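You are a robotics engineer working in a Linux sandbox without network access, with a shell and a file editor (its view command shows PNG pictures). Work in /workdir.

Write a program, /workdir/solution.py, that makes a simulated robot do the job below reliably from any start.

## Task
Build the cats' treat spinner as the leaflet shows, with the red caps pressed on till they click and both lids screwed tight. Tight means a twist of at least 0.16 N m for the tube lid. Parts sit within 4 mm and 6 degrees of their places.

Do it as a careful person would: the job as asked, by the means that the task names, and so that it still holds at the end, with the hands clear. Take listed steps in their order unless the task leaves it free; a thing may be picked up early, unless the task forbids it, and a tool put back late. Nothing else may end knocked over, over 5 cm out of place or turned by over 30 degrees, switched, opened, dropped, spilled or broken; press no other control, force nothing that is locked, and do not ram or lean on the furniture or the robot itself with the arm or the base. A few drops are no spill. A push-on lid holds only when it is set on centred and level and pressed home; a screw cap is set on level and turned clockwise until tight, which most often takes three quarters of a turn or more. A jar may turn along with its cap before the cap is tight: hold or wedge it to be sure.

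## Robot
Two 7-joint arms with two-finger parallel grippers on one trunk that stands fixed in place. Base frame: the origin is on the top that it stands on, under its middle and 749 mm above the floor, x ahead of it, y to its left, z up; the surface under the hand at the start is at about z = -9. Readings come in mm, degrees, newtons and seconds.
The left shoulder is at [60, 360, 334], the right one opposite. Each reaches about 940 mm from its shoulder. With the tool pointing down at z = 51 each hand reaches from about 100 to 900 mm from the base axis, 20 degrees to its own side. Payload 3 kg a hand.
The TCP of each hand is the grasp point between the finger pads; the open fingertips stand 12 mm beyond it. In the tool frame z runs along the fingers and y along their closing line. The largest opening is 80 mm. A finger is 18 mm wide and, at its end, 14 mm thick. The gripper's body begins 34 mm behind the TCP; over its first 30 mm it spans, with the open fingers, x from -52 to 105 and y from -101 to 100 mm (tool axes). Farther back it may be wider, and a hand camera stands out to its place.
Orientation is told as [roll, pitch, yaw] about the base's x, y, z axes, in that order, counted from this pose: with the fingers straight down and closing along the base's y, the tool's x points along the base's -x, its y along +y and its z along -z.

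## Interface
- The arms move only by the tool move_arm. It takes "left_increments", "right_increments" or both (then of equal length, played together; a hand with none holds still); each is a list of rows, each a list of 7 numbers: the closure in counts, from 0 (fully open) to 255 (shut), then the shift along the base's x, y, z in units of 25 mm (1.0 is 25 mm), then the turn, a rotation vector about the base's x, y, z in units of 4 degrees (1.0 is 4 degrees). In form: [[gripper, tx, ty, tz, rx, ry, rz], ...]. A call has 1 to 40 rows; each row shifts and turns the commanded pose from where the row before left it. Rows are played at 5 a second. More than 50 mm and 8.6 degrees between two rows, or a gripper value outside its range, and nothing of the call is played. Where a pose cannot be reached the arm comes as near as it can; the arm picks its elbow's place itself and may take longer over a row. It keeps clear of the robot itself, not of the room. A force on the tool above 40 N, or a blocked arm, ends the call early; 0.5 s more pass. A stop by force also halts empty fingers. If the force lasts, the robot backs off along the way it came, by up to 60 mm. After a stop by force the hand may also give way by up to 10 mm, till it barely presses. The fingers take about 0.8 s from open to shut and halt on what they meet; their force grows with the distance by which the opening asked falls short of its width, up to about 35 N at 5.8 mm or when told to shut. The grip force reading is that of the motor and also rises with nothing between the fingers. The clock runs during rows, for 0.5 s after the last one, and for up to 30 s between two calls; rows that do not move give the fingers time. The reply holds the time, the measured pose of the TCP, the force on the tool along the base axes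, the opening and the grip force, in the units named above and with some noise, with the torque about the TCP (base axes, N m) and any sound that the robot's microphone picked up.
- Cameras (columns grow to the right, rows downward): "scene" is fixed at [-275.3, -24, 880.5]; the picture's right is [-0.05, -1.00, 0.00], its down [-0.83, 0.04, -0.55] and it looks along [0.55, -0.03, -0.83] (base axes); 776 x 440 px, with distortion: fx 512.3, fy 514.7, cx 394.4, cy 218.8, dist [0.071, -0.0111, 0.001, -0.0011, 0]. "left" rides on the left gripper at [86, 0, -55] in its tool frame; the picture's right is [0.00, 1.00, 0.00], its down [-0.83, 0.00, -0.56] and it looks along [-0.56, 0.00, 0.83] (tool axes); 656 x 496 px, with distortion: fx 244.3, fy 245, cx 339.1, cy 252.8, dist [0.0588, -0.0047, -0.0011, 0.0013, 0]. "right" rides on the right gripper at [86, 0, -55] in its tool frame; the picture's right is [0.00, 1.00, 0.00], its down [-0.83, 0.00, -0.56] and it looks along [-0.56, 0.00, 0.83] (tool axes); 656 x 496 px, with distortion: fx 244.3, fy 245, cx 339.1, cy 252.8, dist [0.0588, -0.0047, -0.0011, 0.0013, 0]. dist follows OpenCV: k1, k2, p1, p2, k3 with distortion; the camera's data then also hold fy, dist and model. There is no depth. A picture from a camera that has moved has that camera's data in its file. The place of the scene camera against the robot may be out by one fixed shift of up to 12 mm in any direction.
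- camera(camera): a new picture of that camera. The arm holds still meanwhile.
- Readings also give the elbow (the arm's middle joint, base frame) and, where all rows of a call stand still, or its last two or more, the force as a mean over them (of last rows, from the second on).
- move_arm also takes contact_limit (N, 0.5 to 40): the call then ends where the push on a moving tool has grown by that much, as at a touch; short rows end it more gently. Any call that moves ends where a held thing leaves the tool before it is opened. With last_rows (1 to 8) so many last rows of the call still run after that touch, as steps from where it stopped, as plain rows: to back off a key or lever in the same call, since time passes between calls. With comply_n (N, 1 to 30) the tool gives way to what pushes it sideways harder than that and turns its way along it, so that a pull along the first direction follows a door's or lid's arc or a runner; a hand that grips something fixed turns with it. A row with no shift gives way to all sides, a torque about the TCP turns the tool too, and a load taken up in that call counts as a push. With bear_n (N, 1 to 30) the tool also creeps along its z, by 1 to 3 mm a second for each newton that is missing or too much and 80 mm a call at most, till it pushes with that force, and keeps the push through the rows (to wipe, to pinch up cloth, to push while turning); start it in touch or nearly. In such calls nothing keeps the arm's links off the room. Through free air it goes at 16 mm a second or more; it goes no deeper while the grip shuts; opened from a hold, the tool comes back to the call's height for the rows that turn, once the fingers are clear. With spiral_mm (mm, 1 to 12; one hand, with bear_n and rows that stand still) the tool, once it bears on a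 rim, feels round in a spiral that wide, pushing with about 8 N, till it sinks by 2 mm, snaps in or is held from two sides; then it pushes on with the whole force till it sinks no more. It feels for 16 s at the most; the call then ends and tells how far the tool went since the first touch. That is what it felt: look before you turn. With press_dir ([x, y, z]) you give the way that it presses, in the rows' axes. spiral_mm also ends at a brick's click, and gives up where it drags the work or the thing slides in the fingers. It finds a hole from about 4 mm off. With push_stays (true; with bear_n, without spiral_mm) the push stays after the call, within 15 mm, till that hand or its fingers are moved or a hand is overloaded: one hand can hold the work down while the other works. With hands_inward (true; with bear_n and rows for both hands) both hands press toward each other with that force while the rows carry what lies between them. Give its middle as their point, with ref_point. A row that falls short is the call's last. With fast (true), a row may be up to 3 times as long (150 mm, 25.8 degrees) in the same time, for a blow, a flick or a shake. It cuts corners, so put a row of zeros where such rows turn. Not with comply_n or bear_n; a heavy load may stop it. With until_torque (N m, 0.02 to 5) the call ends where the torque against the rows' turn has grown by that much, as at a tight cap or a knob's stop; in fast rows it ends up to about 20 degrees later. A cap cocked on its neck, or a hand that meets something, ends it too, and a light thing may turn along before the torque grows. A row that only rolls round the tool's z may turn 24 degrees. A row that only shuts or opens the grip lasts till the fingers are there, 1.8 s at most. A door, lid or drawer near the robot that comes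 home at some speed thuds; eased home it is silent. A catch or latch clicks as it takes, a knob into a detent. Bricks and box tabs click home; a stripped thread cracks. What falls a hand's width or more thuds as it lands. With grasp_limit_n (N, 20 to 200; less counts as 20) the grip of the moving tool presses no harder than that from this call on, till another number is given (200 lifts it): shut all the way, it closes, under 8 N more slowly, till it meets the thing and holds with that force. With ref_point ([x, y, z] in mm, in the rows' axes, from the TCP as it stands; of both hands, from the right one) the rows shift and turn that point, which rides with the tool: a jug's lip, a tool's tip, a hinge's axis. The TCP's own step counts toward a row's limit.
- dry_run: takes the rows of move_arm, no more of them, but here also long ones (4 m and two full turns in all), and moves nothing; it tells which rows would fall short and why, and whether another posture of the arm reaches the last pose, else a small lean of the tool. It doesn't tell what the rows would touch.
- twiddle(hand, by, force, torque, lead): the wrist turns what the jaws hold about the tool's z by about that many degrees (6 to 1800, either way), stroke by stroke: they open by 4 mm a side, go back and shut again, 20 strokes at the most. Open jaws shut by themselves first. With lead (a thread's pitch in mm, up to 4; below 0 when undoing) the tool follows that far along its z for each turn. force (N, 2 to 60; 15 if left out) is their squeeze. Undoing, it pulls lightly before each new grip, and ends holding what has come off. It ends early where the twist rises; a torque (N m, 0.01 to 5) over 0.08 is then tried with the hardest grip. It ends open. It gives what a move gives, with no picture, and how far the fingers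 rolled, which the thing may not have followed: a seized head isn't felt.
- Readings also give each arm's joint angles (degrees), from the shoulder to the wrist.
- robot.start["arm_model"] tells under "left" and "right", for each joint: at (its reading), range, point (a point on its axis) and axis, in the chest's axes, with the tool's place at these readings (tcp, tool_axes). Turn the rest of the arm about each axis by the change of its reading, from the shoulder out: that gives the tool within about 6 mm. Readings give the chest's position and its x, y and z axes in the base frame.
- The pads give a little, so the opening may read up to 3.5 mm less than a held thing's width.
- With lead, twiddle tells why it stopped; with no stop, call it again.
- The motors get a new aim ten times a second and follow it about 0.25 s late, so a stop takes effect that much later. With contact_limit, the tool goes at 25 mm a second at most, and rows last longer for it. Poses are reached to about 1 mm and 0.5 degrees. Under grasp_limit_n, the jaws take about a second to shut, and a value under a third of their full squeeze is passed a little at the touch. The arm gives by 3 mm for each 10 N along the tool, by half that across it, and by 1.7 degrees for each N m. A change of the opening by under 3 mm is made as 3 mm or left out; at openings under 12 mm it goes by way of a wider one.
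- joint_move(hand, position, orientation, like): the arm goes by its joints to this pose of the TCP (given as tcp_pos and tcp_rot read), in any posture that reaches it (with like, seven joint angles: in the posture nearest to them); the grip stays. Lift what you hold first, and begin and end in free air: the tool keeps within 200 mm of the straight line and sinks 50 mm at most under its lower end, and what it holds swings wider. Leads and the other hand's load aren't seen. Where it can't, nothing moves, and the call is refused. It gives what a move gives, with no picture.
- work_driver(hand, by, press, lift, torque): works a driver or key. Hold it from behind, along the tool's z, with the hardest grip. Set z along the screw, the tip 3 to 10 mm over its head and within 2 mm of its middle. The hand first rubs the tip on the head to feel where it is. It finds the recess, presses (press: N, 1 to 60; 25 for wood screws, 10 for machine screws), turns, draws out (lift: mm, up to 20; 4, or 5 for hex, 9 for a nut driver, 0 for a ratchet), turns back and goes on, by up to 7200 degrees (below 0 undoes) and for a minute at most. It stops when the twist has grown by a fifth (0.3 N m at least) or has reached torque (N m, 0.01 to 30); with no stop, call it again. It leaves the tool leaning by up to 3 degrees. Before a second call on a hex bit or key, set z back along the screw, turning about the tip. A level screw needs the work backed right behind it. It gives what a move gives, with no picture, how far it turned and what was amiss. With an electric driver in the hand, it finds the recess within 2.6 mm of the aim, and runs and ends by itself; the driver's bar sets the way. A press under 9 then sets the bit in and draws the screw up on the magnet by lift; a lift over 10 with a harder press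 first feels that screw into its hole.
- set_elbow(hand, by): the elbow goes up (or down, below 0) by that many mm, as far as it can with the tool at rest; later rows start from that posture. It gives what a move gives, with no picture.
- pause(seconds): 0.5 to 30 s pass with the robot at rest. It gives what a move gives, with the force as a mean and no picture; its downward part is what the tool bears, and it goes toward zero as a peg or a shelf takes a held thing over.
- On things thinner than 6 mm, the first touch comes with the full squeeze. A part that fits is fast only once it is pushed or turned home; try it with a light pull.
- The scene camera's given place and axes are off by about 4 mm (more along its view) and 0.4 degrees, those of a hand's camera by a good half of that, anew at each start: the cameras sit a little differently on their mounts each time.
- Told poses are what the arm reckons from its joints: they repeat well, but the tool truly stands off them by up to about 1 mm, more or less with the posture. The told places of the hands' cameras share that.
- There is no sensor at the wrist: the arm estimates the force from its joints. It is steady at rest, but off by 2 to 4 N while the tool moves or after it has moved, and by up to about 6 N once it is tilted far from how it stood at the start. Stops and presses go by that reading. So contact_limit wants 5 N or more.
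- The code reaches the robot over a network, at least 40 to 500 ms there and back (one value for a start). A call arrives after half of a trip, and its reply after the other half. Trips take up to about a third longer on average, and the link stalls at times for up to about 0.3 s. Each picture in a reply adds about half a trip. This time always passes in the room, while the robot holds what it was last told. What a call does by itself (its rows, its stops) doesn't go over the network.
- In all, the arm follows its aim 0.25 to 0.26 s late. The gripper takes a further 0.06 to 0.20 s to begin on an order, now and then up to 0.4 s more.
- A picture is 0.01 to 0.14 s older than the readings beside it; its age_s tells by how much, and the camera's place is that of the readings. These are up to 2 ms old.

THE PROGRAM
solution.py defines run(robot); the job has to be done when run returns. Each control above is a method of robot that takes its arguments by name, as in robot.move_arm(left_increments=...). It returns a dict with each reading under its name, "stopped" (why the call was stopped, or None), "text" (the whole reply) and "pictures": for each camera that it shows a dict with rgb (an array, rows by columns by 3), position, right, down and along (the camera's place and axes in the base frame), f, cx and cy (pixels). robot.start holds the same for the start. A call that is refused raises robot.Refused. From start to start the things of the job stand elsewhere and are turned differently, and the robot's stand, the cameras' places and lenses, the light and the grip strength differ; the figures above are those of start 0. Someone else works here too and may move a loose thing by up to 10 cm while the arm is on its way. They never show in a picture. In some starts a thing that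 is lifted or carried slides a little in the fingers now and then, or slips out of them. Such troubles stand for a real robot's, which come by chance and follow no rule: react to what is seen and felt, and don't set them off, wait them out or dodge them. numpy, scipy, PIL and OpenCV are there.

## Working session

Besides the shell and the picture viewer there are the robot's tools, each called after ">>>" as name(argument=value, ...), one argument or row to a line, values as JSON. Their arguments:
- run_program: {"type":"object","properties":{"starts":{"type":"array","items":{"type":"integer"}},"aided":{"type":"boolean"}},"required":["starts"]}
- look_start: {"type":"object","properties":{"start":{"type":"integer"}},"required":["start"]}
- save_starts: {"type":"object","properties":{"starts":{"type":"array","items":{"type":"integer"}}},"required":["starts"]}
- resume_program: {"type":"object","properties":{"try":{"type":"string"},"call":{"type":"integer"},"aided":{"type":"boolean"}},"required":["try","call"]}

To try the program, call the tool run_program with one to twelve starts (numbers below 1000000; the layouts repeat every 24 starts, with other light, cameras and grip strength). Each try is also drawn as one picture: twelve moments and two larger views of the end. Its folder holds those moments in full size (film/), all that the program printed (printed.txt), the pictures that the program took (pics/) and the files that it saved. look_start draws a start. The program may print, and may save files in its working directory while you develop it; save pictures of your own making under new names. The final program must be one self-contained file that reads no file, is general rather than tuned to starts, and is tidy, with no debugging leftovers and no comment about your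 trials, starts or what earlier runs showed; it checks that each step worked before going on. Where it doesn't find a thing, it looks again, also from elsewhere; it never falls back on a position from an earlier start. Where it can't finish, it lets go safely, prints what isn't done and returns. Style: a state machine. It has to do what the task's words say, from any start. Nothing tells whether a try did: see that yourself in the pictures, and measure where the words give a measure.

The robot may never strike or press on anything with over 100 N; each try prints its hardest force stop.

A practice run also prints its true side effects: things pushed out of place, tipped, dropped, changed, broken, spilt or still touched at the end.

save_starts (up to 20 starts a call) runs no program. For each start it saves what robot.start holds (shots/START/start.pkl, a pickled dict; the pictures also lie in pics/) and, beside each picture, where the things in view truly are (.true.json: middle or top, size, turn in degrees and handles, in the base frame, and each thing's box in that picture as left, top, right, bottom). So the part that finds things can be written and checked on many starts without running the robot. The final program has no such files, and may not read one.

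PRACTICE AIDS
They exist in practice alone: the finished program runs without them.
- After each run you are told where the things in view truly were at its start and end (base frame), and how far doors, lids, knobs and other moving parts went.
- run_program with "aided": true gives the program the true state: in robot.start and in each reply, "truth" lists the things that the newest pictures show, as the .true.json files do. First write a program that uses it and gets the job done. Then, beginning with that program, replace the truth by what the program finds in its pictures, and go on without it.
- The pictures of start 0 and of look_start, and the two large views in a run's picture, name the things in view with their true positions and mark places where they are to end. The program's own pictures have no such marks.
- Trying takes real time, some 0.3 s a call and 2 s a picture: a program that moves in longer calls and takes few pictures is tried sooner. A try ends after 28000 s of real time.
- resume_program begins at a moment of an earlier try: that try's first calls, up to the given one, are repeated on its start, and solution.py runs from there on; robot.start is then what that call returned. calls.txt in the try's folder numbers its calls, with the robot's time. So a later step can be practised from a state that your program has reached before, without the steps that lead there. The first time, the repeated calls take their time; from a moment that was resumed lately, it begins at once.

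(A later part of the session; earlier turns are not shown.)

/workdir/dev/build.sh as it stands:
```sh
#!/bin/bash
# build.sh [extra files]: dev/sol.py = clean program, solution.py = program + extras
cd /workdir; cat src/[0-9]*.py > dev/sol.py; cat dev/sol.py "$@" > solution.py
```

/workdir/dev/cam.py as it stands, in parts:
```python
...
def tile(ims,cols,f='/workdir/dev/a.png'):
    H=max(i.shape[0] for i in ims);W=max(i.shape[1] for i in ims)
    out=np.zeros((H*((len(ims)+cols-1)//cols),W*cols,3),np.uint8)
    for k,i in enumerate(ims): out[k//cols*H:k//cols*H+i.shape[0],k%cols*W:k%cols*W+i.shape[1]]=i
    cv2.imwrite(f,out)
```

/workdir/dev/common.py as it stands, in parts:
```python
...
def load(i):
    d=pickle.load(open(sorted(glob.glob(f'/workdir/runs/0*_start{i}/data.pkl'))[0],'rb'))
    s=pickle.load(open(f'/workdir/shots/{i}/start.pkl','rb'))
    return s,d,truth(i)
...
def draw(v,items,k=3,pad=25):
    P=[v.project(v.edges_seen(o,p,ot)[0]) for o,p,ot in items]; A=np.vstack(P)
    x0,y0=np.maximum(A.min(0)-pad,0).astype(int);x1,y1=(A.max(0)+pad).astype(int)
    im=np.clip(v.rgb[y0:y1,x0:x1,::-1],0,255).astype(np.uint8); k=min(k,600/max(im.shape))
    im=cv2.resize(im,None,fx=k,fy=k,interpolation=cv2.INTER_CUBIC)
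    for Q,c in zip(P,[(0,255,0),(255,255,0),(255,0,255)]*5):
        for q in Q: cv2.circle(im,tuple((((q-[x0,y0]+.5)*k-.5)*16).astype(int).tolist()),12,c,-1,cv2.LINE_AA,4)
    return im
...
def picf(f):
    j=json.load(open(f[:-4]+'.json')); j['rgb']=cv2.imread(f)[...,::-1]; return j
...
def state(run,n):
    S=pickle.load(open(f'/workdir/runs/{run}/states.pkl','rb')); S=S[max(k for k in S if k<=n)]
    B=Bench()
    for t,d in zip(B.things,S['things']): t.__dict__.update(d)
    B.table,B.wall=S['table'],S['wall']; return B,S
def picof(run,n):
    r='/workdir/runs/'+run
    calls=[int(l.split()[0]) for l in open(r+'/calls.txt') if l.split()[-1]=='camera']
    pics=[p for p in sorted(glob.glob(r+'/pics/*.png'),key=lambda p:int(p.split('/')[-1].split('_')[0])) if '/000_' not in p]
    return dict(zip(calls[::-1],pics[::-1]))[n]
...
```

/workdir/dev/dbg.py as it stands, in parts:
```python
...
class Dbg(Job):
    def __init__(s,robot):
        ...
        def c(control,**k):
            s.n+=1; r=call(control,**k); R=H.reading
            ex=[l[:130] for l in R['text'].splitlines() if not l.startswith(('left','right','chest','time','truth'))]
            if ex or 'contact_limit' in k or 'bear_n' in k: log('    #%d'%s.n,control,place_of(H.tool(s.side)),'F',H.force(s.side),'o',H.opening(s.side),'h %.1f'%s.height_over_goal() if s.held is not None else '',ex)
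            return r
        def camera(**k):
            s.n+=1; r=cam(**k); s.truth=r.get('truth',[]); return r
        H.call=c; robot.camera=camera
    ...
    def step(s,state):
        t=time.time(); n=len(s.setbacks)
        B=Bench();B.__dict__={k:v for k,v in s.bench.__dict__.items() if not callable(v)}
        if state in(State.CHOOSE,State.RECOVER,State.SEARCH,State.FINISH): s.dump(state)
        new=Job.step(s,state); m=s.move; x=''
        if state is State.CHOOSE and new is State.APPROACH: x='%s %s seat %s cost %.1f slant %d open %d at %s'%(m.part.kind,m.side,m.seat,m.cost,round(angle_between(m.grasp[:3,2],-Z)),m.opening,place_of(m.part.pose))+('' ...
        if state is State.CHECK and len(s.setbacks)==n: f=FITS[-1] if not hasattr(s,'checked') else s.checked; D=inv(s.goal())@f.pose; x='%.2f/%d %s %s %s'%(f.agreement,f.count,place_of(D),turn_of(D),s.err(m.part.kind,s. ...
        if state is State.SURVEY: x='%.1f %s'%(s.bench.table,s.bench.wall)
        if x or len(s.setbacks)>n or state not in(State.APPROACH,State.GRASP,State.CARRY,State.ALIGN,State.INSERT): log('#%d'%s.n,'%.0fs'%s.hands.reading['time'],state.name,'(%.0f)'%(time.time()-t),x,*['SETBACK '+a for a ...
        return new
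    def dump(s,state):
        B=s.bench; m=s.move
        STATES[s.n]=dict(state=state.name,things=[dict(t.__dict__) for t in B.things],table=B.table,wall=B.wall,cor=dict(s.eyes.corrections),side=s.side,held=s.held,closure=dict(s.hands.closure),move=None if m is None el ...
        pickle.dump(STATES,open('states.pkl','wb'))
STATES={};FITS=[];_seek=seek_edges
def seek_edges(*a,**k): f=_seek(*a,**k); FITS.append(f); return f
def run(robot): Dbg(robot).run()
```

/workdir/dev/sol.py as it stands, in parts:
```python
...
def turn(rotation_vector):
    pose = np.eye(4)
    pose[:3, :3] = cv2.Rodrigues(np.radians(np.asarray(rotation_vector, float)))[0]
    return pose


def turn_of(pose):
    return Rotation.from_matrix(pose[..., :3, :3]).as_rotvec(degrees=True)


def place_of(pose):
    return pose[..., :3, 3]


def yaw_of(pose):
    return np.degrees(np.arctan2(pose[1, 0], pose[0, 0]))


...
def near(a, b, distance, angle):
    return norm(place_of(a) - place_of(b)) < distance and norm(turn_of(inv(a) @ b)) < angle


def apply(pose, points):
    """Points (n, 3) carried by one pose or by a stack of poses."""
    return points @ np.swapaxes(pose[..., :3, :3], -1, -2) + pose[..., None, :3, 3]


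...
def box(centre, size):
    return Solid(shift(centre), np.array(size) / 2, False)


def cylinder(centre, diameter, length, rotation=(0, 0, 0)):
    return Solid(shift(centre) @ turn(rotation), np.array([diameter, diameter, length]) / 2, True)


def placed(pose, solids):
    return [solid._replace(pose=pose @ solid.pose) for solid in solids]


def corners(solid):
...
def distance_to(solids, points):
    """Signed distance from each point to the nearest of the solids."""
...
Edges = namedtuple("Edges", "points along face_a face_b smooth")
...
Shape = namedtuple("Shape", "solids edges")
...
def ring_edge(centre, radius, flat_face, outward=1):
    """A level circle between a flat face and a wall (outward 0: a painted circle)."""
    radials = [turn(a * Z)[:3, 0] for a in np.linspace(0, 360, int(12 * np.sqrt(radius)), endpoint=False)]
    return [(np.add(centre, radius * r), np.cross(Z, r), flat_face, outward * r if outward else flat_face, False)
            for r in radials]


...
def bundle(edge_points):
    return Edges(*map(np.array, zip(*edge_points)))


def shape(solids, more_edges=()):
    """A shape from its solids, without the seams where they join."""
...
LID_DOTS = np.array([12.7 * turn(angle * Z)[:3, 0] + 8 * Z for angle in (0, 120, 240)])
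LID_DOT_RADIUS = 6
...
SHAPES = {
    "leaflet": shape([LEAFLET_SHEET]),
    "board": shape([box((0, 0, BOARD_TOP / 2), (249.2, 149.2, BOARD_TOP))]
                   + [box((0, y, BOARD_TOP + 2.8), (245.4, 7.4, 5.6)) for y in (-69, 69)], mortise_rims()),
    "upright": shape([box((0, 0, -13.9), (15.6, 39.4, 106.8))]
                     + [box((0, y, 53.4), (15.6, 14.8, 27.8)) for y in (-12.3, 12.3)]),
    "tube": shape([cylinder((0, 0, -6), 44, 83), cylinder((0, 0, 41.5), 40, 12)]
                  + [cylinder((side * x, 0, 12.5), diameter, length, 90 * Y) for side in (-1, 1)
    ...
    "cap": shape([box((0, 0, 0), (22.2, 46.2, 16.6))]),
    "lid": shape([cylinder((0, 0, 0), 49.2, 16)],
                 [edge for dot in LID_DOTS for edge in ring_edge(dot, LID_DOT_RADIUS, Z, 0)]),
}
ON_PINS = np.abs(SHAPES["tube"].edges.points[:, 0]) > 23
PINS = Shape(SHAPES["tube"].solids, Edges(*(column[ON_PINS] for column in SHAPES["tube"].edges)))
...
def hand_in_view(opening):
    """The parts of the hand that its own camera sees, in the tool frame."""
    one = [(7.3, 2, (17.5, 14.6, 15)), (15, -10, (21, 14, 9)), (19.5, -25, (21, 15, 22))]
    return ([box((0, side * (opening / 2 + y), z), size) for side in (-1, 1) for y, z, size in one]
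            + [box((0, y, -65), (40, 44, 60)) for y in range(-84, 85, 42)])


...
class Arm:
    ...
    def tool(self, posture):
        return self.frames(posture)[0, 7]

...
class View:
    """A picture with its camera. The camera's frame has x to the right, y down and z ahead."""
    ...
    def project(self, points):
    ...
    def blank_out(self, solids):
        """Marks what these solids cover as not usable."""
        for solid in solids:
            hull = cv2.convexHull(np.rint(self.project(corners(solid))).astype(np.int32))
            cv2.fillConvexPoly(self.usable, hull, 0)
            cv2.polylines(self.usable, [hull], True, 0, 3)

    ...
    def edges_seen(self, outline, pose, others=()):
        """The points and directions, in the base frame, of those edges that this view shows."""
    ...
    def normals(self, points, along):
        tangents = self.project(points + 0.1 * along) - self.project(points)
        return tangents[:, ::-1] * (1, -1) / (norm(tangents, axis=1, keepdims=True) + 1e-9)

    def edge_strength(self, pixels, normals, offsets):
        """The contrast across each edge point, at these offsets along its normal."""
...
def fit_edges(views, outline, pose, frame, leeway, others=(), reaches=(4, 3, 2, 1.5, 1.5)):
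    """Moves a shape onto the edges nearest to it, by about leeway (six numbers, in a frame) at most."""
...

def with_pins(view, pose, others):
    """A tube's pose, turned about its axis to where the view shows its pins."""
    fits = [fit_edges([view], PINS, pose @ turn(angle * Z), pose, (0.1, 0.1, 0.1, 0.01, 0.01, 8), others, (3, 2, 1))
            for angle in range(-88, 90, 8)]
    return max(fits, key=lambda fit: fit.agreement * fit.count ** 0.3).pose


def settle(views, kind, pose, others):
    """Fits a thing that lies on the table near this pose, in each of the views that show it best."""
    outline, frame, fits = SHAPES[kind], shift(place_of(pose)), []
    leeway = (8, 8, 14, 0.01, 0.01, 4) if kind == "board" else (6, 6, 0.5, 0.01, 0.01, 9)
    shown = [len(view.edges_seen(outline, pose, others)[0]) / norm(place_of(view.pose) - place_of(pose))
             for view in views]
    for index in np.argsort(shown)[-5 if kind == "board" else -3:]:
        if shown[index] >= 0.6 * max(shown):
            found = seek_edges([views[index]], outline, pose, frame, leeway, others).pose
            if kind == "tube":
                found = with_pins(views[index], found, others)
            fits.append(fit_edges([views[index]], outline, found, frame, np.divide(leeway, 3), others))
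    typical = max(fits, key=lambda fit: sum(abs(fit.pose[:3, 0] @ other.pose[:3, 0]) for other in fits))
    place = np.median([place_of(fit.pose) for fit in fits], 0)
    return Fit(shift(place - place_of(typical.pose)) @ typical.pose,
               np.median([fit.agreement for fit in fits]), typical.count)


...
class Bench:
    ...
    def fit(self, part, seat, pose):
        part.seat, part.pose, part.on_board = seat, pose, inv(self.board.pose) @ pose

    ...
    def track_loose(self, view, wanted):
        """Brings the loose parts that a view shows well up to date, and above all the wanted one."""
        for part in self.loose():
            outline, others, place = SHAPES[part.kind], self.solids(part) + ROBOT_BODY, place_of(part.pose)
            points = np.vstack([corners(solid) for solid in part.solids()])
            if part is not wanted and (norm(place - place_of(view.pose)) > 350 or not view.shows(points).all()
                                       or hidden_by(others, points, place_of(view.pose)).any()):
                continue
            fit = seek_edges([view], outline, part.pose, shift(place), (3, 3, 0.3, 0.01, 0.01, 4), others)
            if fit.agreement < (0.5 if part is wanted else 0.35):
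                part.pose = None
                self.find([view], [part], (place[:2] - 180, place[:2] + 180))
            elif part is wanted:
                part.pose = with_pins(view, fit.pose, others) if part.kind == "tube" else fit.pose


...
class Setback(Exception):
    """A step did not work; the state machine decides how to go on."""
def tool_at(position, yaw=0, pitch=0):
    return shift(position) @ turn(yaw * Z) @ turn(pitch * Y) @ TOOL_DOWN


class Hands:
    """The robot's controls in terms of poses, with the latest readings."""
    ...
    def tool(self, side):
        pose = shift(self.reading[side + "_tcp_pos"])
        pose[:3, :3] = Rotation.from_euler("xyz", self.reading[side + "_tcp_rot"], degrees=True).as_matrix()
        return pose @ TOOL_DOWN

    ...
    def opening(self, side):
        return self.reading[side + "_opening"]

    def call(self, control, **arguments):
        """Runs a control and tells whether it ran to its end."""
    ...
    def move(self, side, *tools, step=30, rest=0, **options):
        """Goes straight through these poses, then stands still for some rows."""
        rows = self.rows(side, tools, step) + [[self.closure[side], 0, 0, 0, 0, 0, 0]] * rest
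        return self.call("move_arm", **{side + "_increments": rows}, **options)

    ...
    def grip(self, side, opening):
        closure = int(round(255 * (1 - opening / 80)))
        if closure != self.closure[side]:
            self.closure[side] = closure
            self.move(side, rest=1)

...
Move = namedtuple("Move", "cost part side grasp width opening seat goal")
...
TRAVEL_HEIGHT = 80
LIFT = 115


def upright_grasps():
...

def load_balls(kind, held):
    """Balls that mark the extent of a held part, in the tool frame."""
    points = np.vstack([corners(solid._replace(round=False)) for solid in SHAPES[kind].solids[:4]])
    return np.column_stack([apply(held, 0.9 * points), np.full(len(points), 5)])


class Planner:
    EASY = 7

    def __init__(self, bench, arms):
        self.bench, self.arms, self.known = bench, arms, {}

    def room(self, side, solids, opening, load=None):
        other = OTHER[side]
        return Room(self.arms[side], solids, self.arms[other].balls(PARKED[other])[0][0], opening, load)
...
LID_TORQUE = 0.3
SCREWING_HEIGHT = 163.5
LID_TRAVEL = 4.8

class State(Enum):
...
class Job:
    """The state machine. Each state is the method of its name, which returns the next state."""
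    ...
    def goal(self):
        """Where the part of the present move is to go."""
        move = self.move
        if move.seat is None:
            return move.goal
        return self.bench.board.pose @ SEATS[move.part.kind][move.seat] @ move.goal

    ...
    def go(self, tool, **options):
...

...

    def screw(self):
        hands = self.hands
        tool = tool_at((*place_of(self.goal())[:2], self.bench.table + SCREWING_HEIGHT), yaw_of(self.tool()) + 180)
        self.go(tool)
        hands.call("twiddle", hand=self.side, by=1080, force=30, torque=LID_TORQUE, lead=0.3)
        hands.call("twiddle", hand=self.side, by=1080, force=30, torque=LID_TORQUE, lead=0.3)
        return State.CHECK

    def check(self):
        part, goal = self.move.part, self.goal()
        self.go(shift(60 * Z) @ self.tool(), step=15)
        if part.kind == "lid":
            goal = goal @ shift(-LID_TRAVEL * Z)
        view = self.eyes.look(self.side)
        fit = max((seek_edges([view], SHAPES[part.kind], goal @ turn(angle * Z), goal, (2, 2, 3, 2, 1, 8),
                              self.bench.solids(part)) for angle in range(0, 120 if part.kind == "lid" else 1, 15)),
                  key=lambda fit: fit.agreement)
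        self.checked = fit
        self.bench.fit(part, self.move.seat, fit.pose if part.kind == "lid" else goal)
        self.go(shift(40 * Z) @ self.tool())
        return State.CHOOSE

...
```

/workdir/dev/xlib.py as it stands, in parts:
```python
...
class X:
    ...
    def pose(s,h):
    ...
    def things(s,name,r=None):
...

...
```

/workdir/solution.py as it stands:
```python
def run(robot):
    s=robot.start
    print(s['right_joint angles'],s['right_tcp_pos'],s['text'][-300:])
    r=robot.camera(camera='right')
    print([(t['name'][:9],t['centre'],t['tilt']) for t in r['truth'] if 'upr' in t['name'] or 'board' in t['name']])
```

```bash
cd /workdir && cat runs/013_start3/calls.txt | tail -3; cat > dev/x1.py <<'E'
def run(robot):
    np.set_printoptions(precision=2,suppress=True,linewidth=190)
    H=Hands(robot); s='left'; H.closure[s]=59
    def show(tag):
        R=H.reading; r=robot.camera(camera=s)
        T=[(t['name'][-3:],t['centre'],t['yaw'],t['tilt']) for t in r['truth'] if ('tube' in t['name'] and norm(np.subtract(t['centre'][:2],(447,-109)))<15) or 'board' in t['name']]
        print(tag,'%.0f'%R['time'],R[s+'_tcp_pos'],R[s+'_tcp_rot'][2],R[s+'_opening'],R[s+'_moment'][2],[l[:50] for l in R['text'].splitlines() if not l.startswith(('left','right','chest','time','truth'))],T)
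    show('start')
    y=yaw_of(H.tool(s))+180; y0=-69+180*round((y+69)/180)
    H.move(s,tool_at((447.3,-109,172),y)); H.move(s,tool_at((447.3,-109,172),y0+25)); H.move(s,tool_at((447.3,-109,156),y0+25),step=5)
    show('placed')
    for i in range(2):
        H.call('twiddle',hand=s,by=50,force=30,torque=0.3); show('tw')
        H.closure[s]=59; H.move(s,tool_at((447.3,-109,156),y0+25))
    for i in range(12):
        H.grip(s,0); m0=H.reading[s+'_moment'][2]
        ok=H.move(s,tool_at((447.3,-109,155.6),y0-25),until_torque=0.25); R=H.reading
        print(i,'%.0f'%R['time'],m0,R[s+'_moment'][2],R[s+'_tcp_rot'][2],R[s+'_wrist_force'],R['stopped'])
        if not ok: H.call('pause',seconds=1); show('stop')
        H.grip(s,60); H.move(s,tool_at((447.3,-109,156),y0+25))
        if not ok: break
    show('end')
E
dev/build.sh dev/x1.py; sed -n '263,268p' runs/012_start1/calls.txt
```

```text
65 105.3 s move_arm
66 109.5 s joint_move
67 109.6 s camera
263 510.0 s camera
264 511.9 s move_arm
265 514.7 s move_arm
266 516.5 s move_arm
267 517.6 s move_arm
268 542.2 s twiddle
```

>>> resume_program(
  try="012_start1",
  call=266,
  aided=true,
)

```text
start 1: the program ran to its end; ended at 589 s after 34 calls; force stops 0; side effects: none; picture: runs/014_start1/film.png
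truly, at the start (base frame, mm): spinner board middle [461.0, -145.0, 13.0], turned -69.0 degrees; slotted upright middle [180.0, 178.0, 4.0], turned -14.0 degrees; slotted upright middle [337.0, 115.0, 4.0], turned 4.0 degrees; slotted upright middle [261.0, -87.0, 4.0], turned 25.0 degrees; treat tube middle [413.0, -370.0, 44.0], turned -92.0 degrees; treat tube middle [482.0, -557.0, 44.0], turned 73.0 degrees; end cap middle [585.0, 181.0, 5.0], turned -65.0 degrees; end cap middle [393.0, 309.0, 5.0], turned 15.0 degrees; end cap middle [331.0, 311.0, 5.0], turned 119.0 degrees; tube lid middle [556.0, -411.0, 4.0], turned 28.0 degrees; tube lid middle [278.0, -278.0, 4.0], turned -171.0 degrees; leaflet middle [742.0, -372.0, 129.0], turned -72.0 degrees
truly, at the end (base frame, mm): spinner board middle [461.0, -145.0, 13.0], turned -68.0 degrees; slotted upright middle [462.0, -145.0, 71.0], turned 112.0 degrees; slotted upright middle [433.0, -73.0, 71.0], turned 112.0 degrees; slotted upright middle [490.0, -217.0, 71.0], turned 112.0 degrees; treat tube middle [476.0, -181.0, 102.0], turned -68.0 degrees; treat tube middle [447.0, -109.0, 102.0], turned 111.0 degrees; end cap middle [462.0, -145.0, 138.0], turned -68.0 degrees; end cap middle [490.0, -217.0, 138.0], turned -68.0 degrees; end cap middle [433.0, -73.0, 138.0], turned 112.0 degrees; tube lid middle [556.0, -411.0, 4.0], turned 28.0 degrees; tube lid middle [447.0, -109.0, 148.0], turned -34.0 degrees; leaflet middle [742.0, -372.0, 129.0], turned -72.0 degrees
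start 516 [448.4, -111.3, 156.5] -68.5 61.0 0.11 [] [('ard', [461.0, -145.0, 13.0], -68.0, 0), ('ube', [448.0, -110.0, 102.0], 111.0, 0), ('lid', [448.0, -110.0, 150.0], -99.0, 0)]
placed 523 [447.9, -109.0, 155.4] -44.1 61.0 0.03 [] [('ard', [461.0, -145.0, 13.0], -68.0, 0), ('ube', [448.0, -110.0, 102.0], 111.0, 0), ('lid', [448.0, -110.0, 150.0], -99.0, 0)]
tw 530 [447.8, -109.2, 155.8] -94.6 74.2 -0.1 ['fingers rolled: 50.0', 'strokes: 1'] [('ard', [461.0, -145.0, 13.0], -68.0, 0), ('ube', [448.0, -109.0, 102.0], 112.0, 0), ('lid', [448.0, -109.0, 150.0], -146.0, 0)]
tw 540 [446.8, -109.1, 156.0] -93.8 74.2 -0.18 ['fingers rolled: 50.0', 'strokes: 1'] [('ard', [461.0, -145.0, 13.0], -68.0, 0), ('ube', [447.0, -109.0, 102.0], 112.0, 0), ('lid', [447.0, -110.0, 149.0], 168.0, 0)]
0 548 -0.04 -0.06 -94.2 [0.9, -1.1, 1.3] None
1 557 0.02 -0.09 -94.4 [1.3, -0.8, 0.7] None
2 566 -0.08 -0.17 -93.9 [0.3, -1.8, 0.0] None
3 575 -0.14 -0.15 -93.9 [-0.7, -1.2, 0.8] None
4 583 -0.29 0.11 -64.6 [0.9, -0.7, -0.9] stopped in row 4 (left hand): the torque grew by the amount asked; the commanded pose is now the measured one
stop 585 [447.5, -108.7, 156.7] -64.6 49.3 0.09 [] [('ard', [461.0, -145.0, 13.0], -68.0, 0), ('ube', [447.0, -109.0, 102.0], 108.0, 0), ('lid', [447.0, -109.0, 148.0], -37.0, 0)]
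end 588 [447.6, -108.6, 156.3] -43.6 60.2 -0.14 [] [('ard', [461.0, -145.0, 13.0], -68.0, 0), ('ube', [447.0, -109.0, 102.0], 111.0, 0), ('lid', [447.0, -109.0, 148.0], -34.0, 0)]
```

```bash
cd /workdir && python - <<'E'
s=open('dev/x1.py').read()
s=s[:s.index("    for i in range(2):")]+'''    def back(): H.closure[s]=59; H.move(s,tool_at((447.3,-109,155),y0+27))
    for i in range(16):
        ok=H.call('twiddle',hand=s,by=54,force=30,torque=0.3)
        if i>6 or not ok: show('tw%d'%i)
        back()
        if not ok: break
    for tq in (0.3,0.45,0.6):
        H.call('twiddle',hand=s,by=40,force=30,torque=tq); show('tq%.1f'%tq); back()
    H.grip(s,0)
    def mom():
        m=[]
        for k in range(6): H.call('pause',seconds=0.5); m.append(H.reading[s+'_moment'][2])
        return m
    print(mom())
    for i in range(4):
        H.move(s,H.tool(s)@turn(4*Z)); print(mom()); show('own')
    H.grip(s,60); show('end')
'''
open('dev/x1.py','w').write(s)
E
dev/build.sh dev/x1.py
```

```text
(no output)
```

>>> resume_program(
  try="012_start1",
  call=266,
  aided=true,
)

```text
start 1: the program ran to its end; ended at 745 s after 81 calls; force stops 0; side effects: none; picture: runs/015_start1/film.png
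truly, at the start (base frame, mm): spinner board middle [461.0, -145.0, 13.0], turned -69.0 degrees; slotted upright middle [180.0, 178.0, 4.0], turned -14.0 degrees; slotted upright middle [337.0, 115.0, 4.0], turned 4.0 degrees; slotted upright middle [261.0, -87.0, 4.0], turned 25.0 degrees; treat tube middle [413.0, -370.0, 44.0], turned -92.0 degrees; treat tube middle [482.0, -557.0, 44.0], turned 73.0 degrees; end cap middle [585.0, 181.0, 5.0], turned -65.0 degrees; end cap middle [393.0, 309.0, 5.0], turned 15.0 degrees; end cap middle [331.0, 311.0, 5.0], turned 119.0 degrees; tube lid middle [556.0, -411.0, 4.0], turned 28.0 degrees; tube lid middle [278.0, -278.0, 4.0], turned -171.0 degrees; leaflet middle [742.0, -372.0, 129.0], turned -72.0 degrees
truly, at the end (base frame, mm): spinner board middle [458.0, -145.0, 13.0], turned -74.0 degrees; slotted upright middle [458.0, -145.0, 71.0], turned 106.0 degrees; slotted upright middle [436.0, -70.0, 71.0], turned 106.0 degrees; slotted upright middle [480.0, -219.0, 71.0], turned 107.0 degrees; treat tube middle [470.0, -182.0, 102.0], turned -74.0 degrees; treat tube middle [447.0, -107.0, 102.0], turned 106.0 degrees; end cap middle [458.0, -145.0, 138.0], turned -74.0 degrees; end cap middle [480.0, -219.0, 138.0], turned -73.0 degrees; end cap middle [436.0, -70.0, 138.0], turned 106.0 degrees; tube lid middle [556.0, -411.0, 4.0], turned 28.0 degrees; tube lid middle [448.0, -107.0, 145.0], turned 76.0 degrees; leaflet middle [742.0, -372.0, 129.0], turned -72.0 degrees
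] [('ard', [461.0, -145.0, 13.0], -68.0, 0), ('ube', [447.0, -109.0, 102.0], 111.0, 1), ('lid', [447.0, -109.0, 146.0], 172.0, 1)]
tw9 618 [447.0, -109.1, 154.3] -96.0 74.2 -0.1 ['fingers rolled: 54.0', 'strokes: 1'] [('ard', [461.0, -145.0, 13.0], -68.0, 0), ('ube', [448.0, -109.0, 102.0], 111.0, 1), ('lid', [447.0, -109.0, 146.0], 122.0, 1)]
tw10 637 [447.4, -109.5, 156.4] -57.1 74.2 -0.14 ['fingers rolled: 42.0', 'strokes: 2', 'stopped: the twist at the wrist rose to the torque'] [('ard', [461.0, -145.0, 13.0], -68.0, 0), ('ube', [447.0, -109.0, 102.0], 111.0, 0), ('lid', [447.0, -109.0, 145.0], 82.0, 0)]
tq0.3 653 [447.7, -109.1, 155.9] -58.4 74.5 -0.04 ['fingers rolled: 8.0', 'strokes: 2', 'stopped: the twist at the wrist rose to the torque'] [('ard', [461.0, -145.0, 13.0], -69.0, 0), ('ube', [448.0, -109.0, 102.0], 111.0, 0), ('lid', [447.0, -109.0, 145.0], 81.0, 0)]
tq0.5 669 [447.4, -109.0, 155.4] -60.4 74.5 0.1 ['fingers rolled: 8.0', 'strokes: 2', 'stopped: the twist at the wrist rose to the torque'] [('ard', [459.0, -145.0, 13.0], -72.0, 0), ('ube', [447.0, -108.0, 102.0], 108.0, 0), ('lid', [447.0, -108.0, 145.0], 78.0, 0)]
tq0.6 687 [447.2, -108.3, 156.9] -80.4 73.9 -0.24 ['fingers rolled: 32.0', 'strokes: 2', 'stopped: the twist at the wrist rose to the torque'] [('ard', [458.0, -145.0, 13.0], -73.0, 0), ('ube', [447.0, -107.0, 102.0], 107.0, 0), ('lid', [447.0, -107.0, 145.0], 77.0, 0)]
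[0.06, 0.09, 0.09, 0.1, 0.07, 0.08]
[-0.1, -0.1, -0.09, -0.1, -0.1, -0.12]
own 710 [447.6, -108.6, 155.8] -46.1 49.0 -0.12 [] [('ard', [458.0, -145.0, 13.0], -73.0, 0), ('ube', [447.0, -108.0, 102.0], 102.0, 1), ('lid', [447.0, -108.0, 146.0], 72.0, 1)]
[0.24, 0.23, 0.22, 0.24, 0.23, 0.25]
own 721 [447.7, -108.9, 155.9] -49.8 49.0 0.25 [] [('ard', [458.0, -145.0, 13.0], -73.0, 0), ('ube', [447.0, -108.0, 102.0], 99.0, 1), ('lid', [447.0, -108.0, 146.0], 69.0, 1)]
[0.25, 0.28, 0.26, 0.25, 0.25, 0.26]
own 731 [447.4, -108.3, 156.0] -53.5 49.0 0.26 [] [('ard', [458.0, -145.0, 13.0], -73.0, 0), ('ube', [447.0, -107.0, 102.0], 97.0, 1), ('lid', [446.0, -107.0, 146.0], 66.0, 1)]
[0.36, 0.37, 0.38, 0.38, 0.37, 0.39]
own 742 [447.3, -108.5, 156.1] -57.2 49.0 0.39 [] [('ard', [458.0, -145.0, 13.0], -74.0, 0), ('ube', [447.0, -106.0, 103.0], 95.0, 1), ('lid', [446.0, -106.0, 146.0], 65.0, 1)]
end 744 [447.3, -108.6, 155.2] -58.2 59.9 -0.06 [] [('ard', [458.0, -145.0, 13.0], -74.0, 0), ('ube', [447.0, -107.0, 102.0], 106.0, 2), ('lid', [448.0, -106.0, 145.0], 76.0, 2)]
```

```bash
cd /workdir/dev
cat > t13.py <<'E'
from common import *
def V(run,n,side,op):
    B,S=state(run,n); p=picf(picof(run,n)); v=View(p)
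    s=pickle.load(open(f'/workdir/shots/{run.split("start")[1]}/start.pkl','rb')); H=Hands(type('R',(),{'start':s})); M=inv(H.tool(side))@View(s['pictures'][side]).pose
    tool=v.pose@inv(M); v.pose=v.pose@S['cor'][side]; v.blank_out(placed(tool,hand_in_view(op))); return v,tool,B
if __name__=='__main__':
  ims=[]
  for n,side,k,h,op in((259,'left','lid',6.5,49.3),(288,'right','lid',6.5,49.5),(204,'right','cap',6,46.2),(121,'right','tube',29,44)):
    v,tool,B=V('012_start1',n,side,op)
    f=max((fit_edges([v],SHAPES[k],tool@inv(tool_at((0,0,h)))@turn(a*Z),tool,(.3,.3,.3,.1,.1,3)) for a in (range(0,120,5) if k=='lid' else [0])),key=lambda f:f.agreement); print(f[1:],place_of(inv(tool)@f.pose))
    ims.append(draw(v,[(SHAPES[k],f.pose,[])],4,15))
  tile(ims,2)
E
python t13.py
```

```text
(np.float64(0.6089743589743589), 156) [-0.35  0.16  6.22]
(np.float64(0.6415094339622641), 159) [-0.11  0.19  6.7 ]
(np.float64(0.9772727272727273), 44) [-0.13  0.14  6.09]
(np.float64(0.7325102880658436), 243) [-0.25  0.15 29.19]
```

View /workdir/dev/a.png

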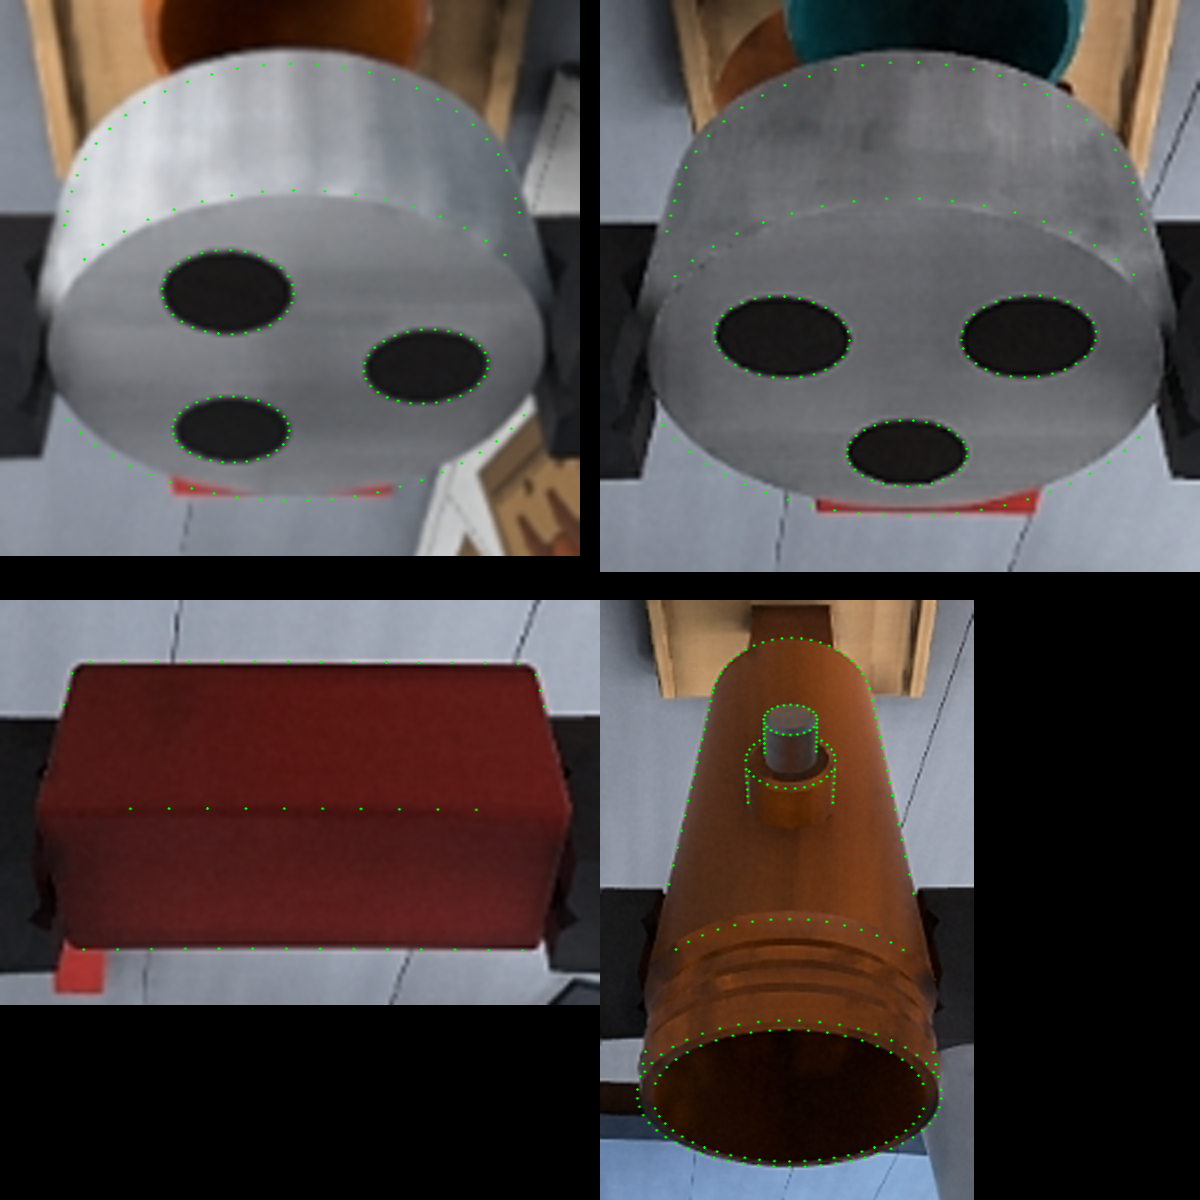

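```bash
cd /workdir/dev && cat > t14.py <<'E'
from t13 import *
def score(v,P,edges,solids):
    p,a=v.edges_seen(Shape(solids,bundle(edges)),P)
    s,b=v.edge_strength(v.project(p),v.normals(p,a),np.array([0.]));return np.tanh(s/b/0.25).mean()
for n,side,k,h,op in((259,'left','lid',6.5,49.3),(263,'left','lid',6.5,49.3),(288,'right','lid',6.5,49.5),(292,'right','lid',6.5,49.5),(121,'right','tube',29,44),(149,'right','tube',29,44),(153,'right','tube',29,44)):
    v,tool,B=V('012_start1',n,side,op)
    f=max((fit_edges([v],SHAPES[k],tool@inv(tool_at((0,0,h)))@turn(a*Z),tool,(.3,.3,.1,.1,.1,3)) for a in (range(0,120,5) if k=='lid' else [0])),key=lambda f:f.agreement)
    def best(g,rs,sol): sc=[score(v,f.pose,g(r),sol) for r in rs]; return round(rs[np.argmax(sc)],1),round(max(sc),2)
    if k=='lid':
        S=[cylinder((0,0,0),46,16)]
        print(best(lambda r:ring_edge(8*Z,r,Z),np.arange(23,26,.1),S),best(lambda r:ring_edge(-8*Z,r,-Z),np.arange(24,28,.1),S))
    else:
        S=[cylinder((0,0,0),36,95)]
        def rx(x,r): 
            R=turn(90*Y)[:3,:3]; return [(R@p*(sg,1,1)+12.5*Z,R@t,R@a*(sg,1,1),R@b,s) for sg in(1,-1) for p,t,a,b,s in ring_edge(x*Z,r,Z)]
        print('in',best(lambda r:ring_edge(47.5*Z,r,Z,-1),np.arange(17,19.6,.1),S),'out',best(lambda r:ring_edge(47.5*Z,r,Z),np.arange(19.6,22,.1),S),'sh',best(lambda z:ring_edge(z*Z,22,Z),np.arange(32,37,.1),S),'boss',best(lambda x:rx(x,7),np.arange(28,32,.1),S),best(lambda x:rx(x,6.5),np.arange(28,32,.1),S),'pin',best(lambda x:rx(x,4),np.arange(36,40,.1),S))
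E
python t14.py | sed 's/np.float..//g'
```

```text
((23.8), (0.37)) ((26.2), (0.67))
((23.9), (0.5)) ((26.1), (0.7))
((23.3), (0.4)) ((25.7), (0.72))
((23.5), (0.49)) ((25.7), (0.74))
in ((18.0), (0.78)) out ((19.6), (0.67)) sh ((34.2), (0.28)) boss ((31.8), (0.32)) ((31.5), (0.39)) pin ((37.8), (0.64))
in ((17.9), (0.83)) out ((19.6), (0.61)) sh ((34.4), (0.4)) boss ((31.6), (0.3)) ((31.2), (0.39)) pin ((37.8), (0.62))
in ((17.9), (0.84)) out ((19.6), (0.68)) sh ((34.3), (0.47)) boss ((29.9), (0.34)) ((31.0), (0.39)) pin ((37.9), (0.74))
```

```bash
cd /workdir && cat > dev/ed.py <<'E'
import glob
def rep(n,a,b):
    p=glob.glob(f'/workdir/src/{n}*.py')[0] if isinstance(n,int) else '/workdir/'+n; s=open(p).read()
    assert s.count(a)==1,(n,s.count(a),a[:70]); open(p,'w').write(s.replace(a,b))
def between(n,a,z,b):
    p=glob.glob(f'/workdir/src/{n}*.py')[0] if isinstance(n,int) else '/workdir/'+n; s=open(p).read()
    assert s.count(a)==1,(n,s.count(a),a[:70]); i=s.index(a); j=s.index(z,i+len(a)) if z else len(s); open(p,'w').write(s[:i]+b+s[j:])
E
cd dev && python - <<'E'
from ed import *
between(20,'    "tube": shape(','    "cap"','''    "tube": shape([cylinder((0, 0, -6.6), 44, 81.8), cylinder((0, 0, 40.9), 39.4, 13.2)]
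                  + [cylinder((side * x, 0, 12.5), diameter, length, 90 * Y) for side in (-1, 1)
                     for x, diameter, length in ((26, 13, 10), (34.5, 8, 7))],
                  ring_edge(47.5 * Z, 18, Z, -1)),
''')
between(20,'    "lid": shape(','}\nON_PINS','''    "lid": Shape([cylinder((0, 0, 0), 47.4, 16), cylinder((0, 0, -6), 51.6, 4)],
                 bundle(ring_edge(8 * Z, 23.7, Z) + ring_edge(-8 * Z, 25.9, -Z)
                        + [edge for dot in LID_DOTS for edge in ring_edge(dot, LID_DOT_RADIUS, Z, 0)])),
''')
between(70,'def load_balls','class Planner','''def load_balls(kind, held):
    """Balls that fill the extent of a held part, in the tool frame."""
    extent = np.vstack([corners(solid) for solid in SHAPES[kind].solids]).max(0) - 4
    points = np.array(list(itertools.product(*(np.linspace(-half, half, int(half / 11) + 2) for half in extent))))
    return np.column_stack([apply(held, points), np.full(len(points), 9)])


''')
rep(50,'''            found = seek_edges([views[index]], outline, pose, frame, leeway, others).pose
            if kind == "tube":
                found = with_pins(views[index], found, others)
''','''            found = seek_edges([views[index]], outline, pose, frame, leeway, others).pose
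            found = right_way_round(views[index], kind, found, others)
''')
between(50,'def with_pins','def settle','''def right_way_round(view, kind, pose, others):
    """A pose, turned to where the view shows the tube's pins or the upright's slot."""
    if kind not in DETAILS:
        return pose
    turns = [angle * Z for angle in range(-88, 90, 8)] if kind == "tube" else [0 * X, 180 * X]
    leeway = (0.1, 0.1, 0.1, 0.01, 0.01, 8 if kind == "tube" else 0.01)
    fits = [fit_edges([view], DETAILS[kind], pose @ turn(by), pose, leeway, others, (3, 2, 1)) for by in turns]
    return max(fits, key=lambda fit: (fit.agreement - 0.3) * fit.count ** 0.3).pose


''')
rep(50,"    typical = max(fits, key=lambda fit: sum(abs(fit.pose[:3, 0] @ other.pose[:3, 0]) for other in fits))",
"""    typical = max(fits, key=lambda fit: sum(abs(fit.pose[:3, 0] @ other.pose[:3, 0])
                                            + fit.pose[:3, 2] @ other.pose[:3, 2] for other in fits))""")
between(20,'ON_PINS = ',None,'''

def detail(kind, region):
    solids, edges = SHAPES[kind]
    return Shape(solids, Edges(*(column[distance_to(region, edges.points) < 0] for column in edges)))


DETAILS = {"tube": detail("tube", [box((x, 0, 12), (20, 30, 30)) for x in (-33, 33)]),
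           "upright": detail("upright", [box((0, 0, 50), (30, 11, 32))])}


''')
rep(55,'with_pins(view, fit.pose, others) if part.kind == "tube" else fit.pose','right_way_round(view, part.kind, fit.pose, others)')
between(80,'    def screw(self)','    def check(self)','''    def stroke(self, by, torque):
        """Turns the lid with the fingers between the caps; tells how far it went and whether it is tight."""
        hands = self.hands
        start = min(screwing_poses(self.goal(), self.bench.board.pose),
                    key=lambda pose: norm(turn_of(inv(pose) @ self.tool()))) @ turn(-by / 2 * Z)
        self.go(start)
        hands.call("twiddle", hand=self.side, by=by, force=30, torque=torque, lead=LID_PITCH)
        stopped = hands.reading["stopped"]
        if stopped and "rose" not in stopped:
            raise Setback(f"the lid cannot be turned: {stopped}")
        return hands.reading["fingers rolled"], bool(stopped)

    def screw(self):
        for _ in range(30):
            if self.stroke(STROKE, LID_TORQUE)[1]:
                rolled, tight = self.stroke(STROKE, 1.2 * LID_TORQUE)
                if tight and rolled < 35:
                    return State.CHECK
        raise Setback("the lid does not get tight")

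''')
rep(80,'SCREWING_HEIGHT = 163.5\n','LID_PITCH = 3\n')
rep(70,'LIFT = 115\n','LIFT = 115\nSTROKE = 54\n')
rep(70,'def load_balls','''def screwing_poses(lid, board):
    """The two poses of the tool round a lid that have the fingers midway between the caps."""
    return [tool_at(place_of(lid) + 5 * Z, yaw_of(board) + yaw) for yaw in (0, 180)]


def load_balls''')
between('dev/dbg.py','        B=Bench();','        new=Job.step','        s.dump(state)\n')
rep('dev/dbg.py',"s.truth=r.get('truth',[]); return r","s.truth=r.get('truth',[]); c=k['camera']; STATES['look',s.n]=(c,H.tool(c),H.opening(c),s.truth,s.held); return r")
rep('dev/dbg.py',"s.n+=1; r=call(control,**k); R=H.reading","s.n+=1; r=call(control,**k); R=H.reading; STATES['call',s.n]=(control,k,{a:b for a,b in R.items() if a not in('pictures','text')})")
rep('dev/dbg.py',"def run(robot): Dbg(robot).run()",'''RESUME=None
def run(robot):
    j=Dbg(robot)
    if RESUME is None: j.run(); j.dump(State.DONE); return
    import base64; j.n,S=pickle.loads(base64.b64decode(RESUME)); B=j.bench
    for t,d in zip(B.things,S['things']): t.__dict__.update(d)
    B.table,B.wall,j.eyes.corrections,j.side,j.held,j.hands.closure=[S[k] for k in('table','wall','cor','side','held','closure')]
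    if S['move']: m=Move(*S['move']); j.move=m._replace(part=B.things[m.part])
    state=State[S['state']]
    while state is not State.DONE and j.n<STOP: state=j.step(state)
    j.dump(state)''')
rep('dev/common.py',"S=S[max(k for k in S if k<=n)]","S=S[max(k for k in S if isinstance(k,int) and k<=n)]")
E
cat > R <<'E'
#!/usr/bin/env python
# R run call [stop]: logging build that resumes from the last state boundary <= call
import sys,pickle,base64,os
S=pickle.load(open(f'/workdir/runs/{sys.argv[1]}/states.pkl','rb')); n=max(k for k in S if isinstance(k,int) and k<=int(sys.argv[2]))
if len(sys.argv)>4: S[n]['state']=sys.argv[4]
open('/workdir/dev/res.py','w').write('\nRESUME=%r\nSTOP=%s\n'%(base64.b64encode(pickle.dumps((n,S[n]))),(sys.argv[3:] or [99999])[0]))
os.system('/workdir/dev/build.sh dev/dbg.py dev/res.py'); print('resume at',n,S[n]['state'])
E
chmod +x R; ./build.sh dev/dbg.py; cat t10.py t11.py; python t13.py
```

```text
from common import *
for i in map(int,sys.argv[1:]):
    vs,P,tz=survey(i);t0=time.time();B=Bench()
    B.find(vs,B.things); B.wall=TopView(vs,B.table,*WHOLE_TABLE,6).wall();out=[]
    for t in B.things:
        if t.pose is None: out.append(t.kind+' MISSING');continue
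        k=t.kind;p=t.pose@shift(97*Y*(k=='leaflet'))
        q=min([q for kk,q in P if kk==k],key=lambda q:norm(place_of(q)-place_of(p))); e=norm((place_of(q)-place_of(p))[:2]); m={'upright':360,'lid':120}.get(k,180)
        out.append(k[0]+'(%.1f %d)'%(e,(turn_of(p@inv(q))[2]+m/2)%m-m/2))
    print(i,'T %.1f'%(B.table-tz),*out,'t %.0f'%(time.time()-t0))
    pickle.dump(B,open(f'bench{i}.pkl','wb'))
from common import *
for i in map(int,sys.argv[1:]):
    B=pickle.load(open(f'bench{i}.pkl','rb')); s=pickle.load(open(f'/workdir/shots/{i}/start.pkl','rb')); arms={k:Arm(k,s) for k in SIDES}; out=[];t0=time.time()
    for n in range(18):
        kind=next((k for k in SEATS if B.open_seats(k)),None)
        if kind is None: break
        m=Planner(B,arms).best_move(kind)
        if m is None: out.append(kind+' NONE');break
        out.append('%s%s%s:%.1f/%d'%(kind[0],m.side[0].upper(),'>' if m.seat is None else m.seat,m.cost,round(angle_between(m.grasp[:3,2],-Z))))
        if m.seat is None: m.part.pose=m.goal
        else: B.fit(m.part,m.seat,B.board.pose@SEATS[kind][m.seat]@m.goal)
    print(i,*out,'t%.0f'%(time.time()-t0),flush=True)
(np.float64(0.954248366013072), 153) [-0.23  0.15  6.23]
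(np.float64(0.935064935064935), 154) [-0.15  0.19  6.77]
(np.float64(0.9772727272727273), 44) [-0.13  0.14  6.09]
(np.float64(0.8368200836820083), 239) [-0.16  0.18 29.11]
```

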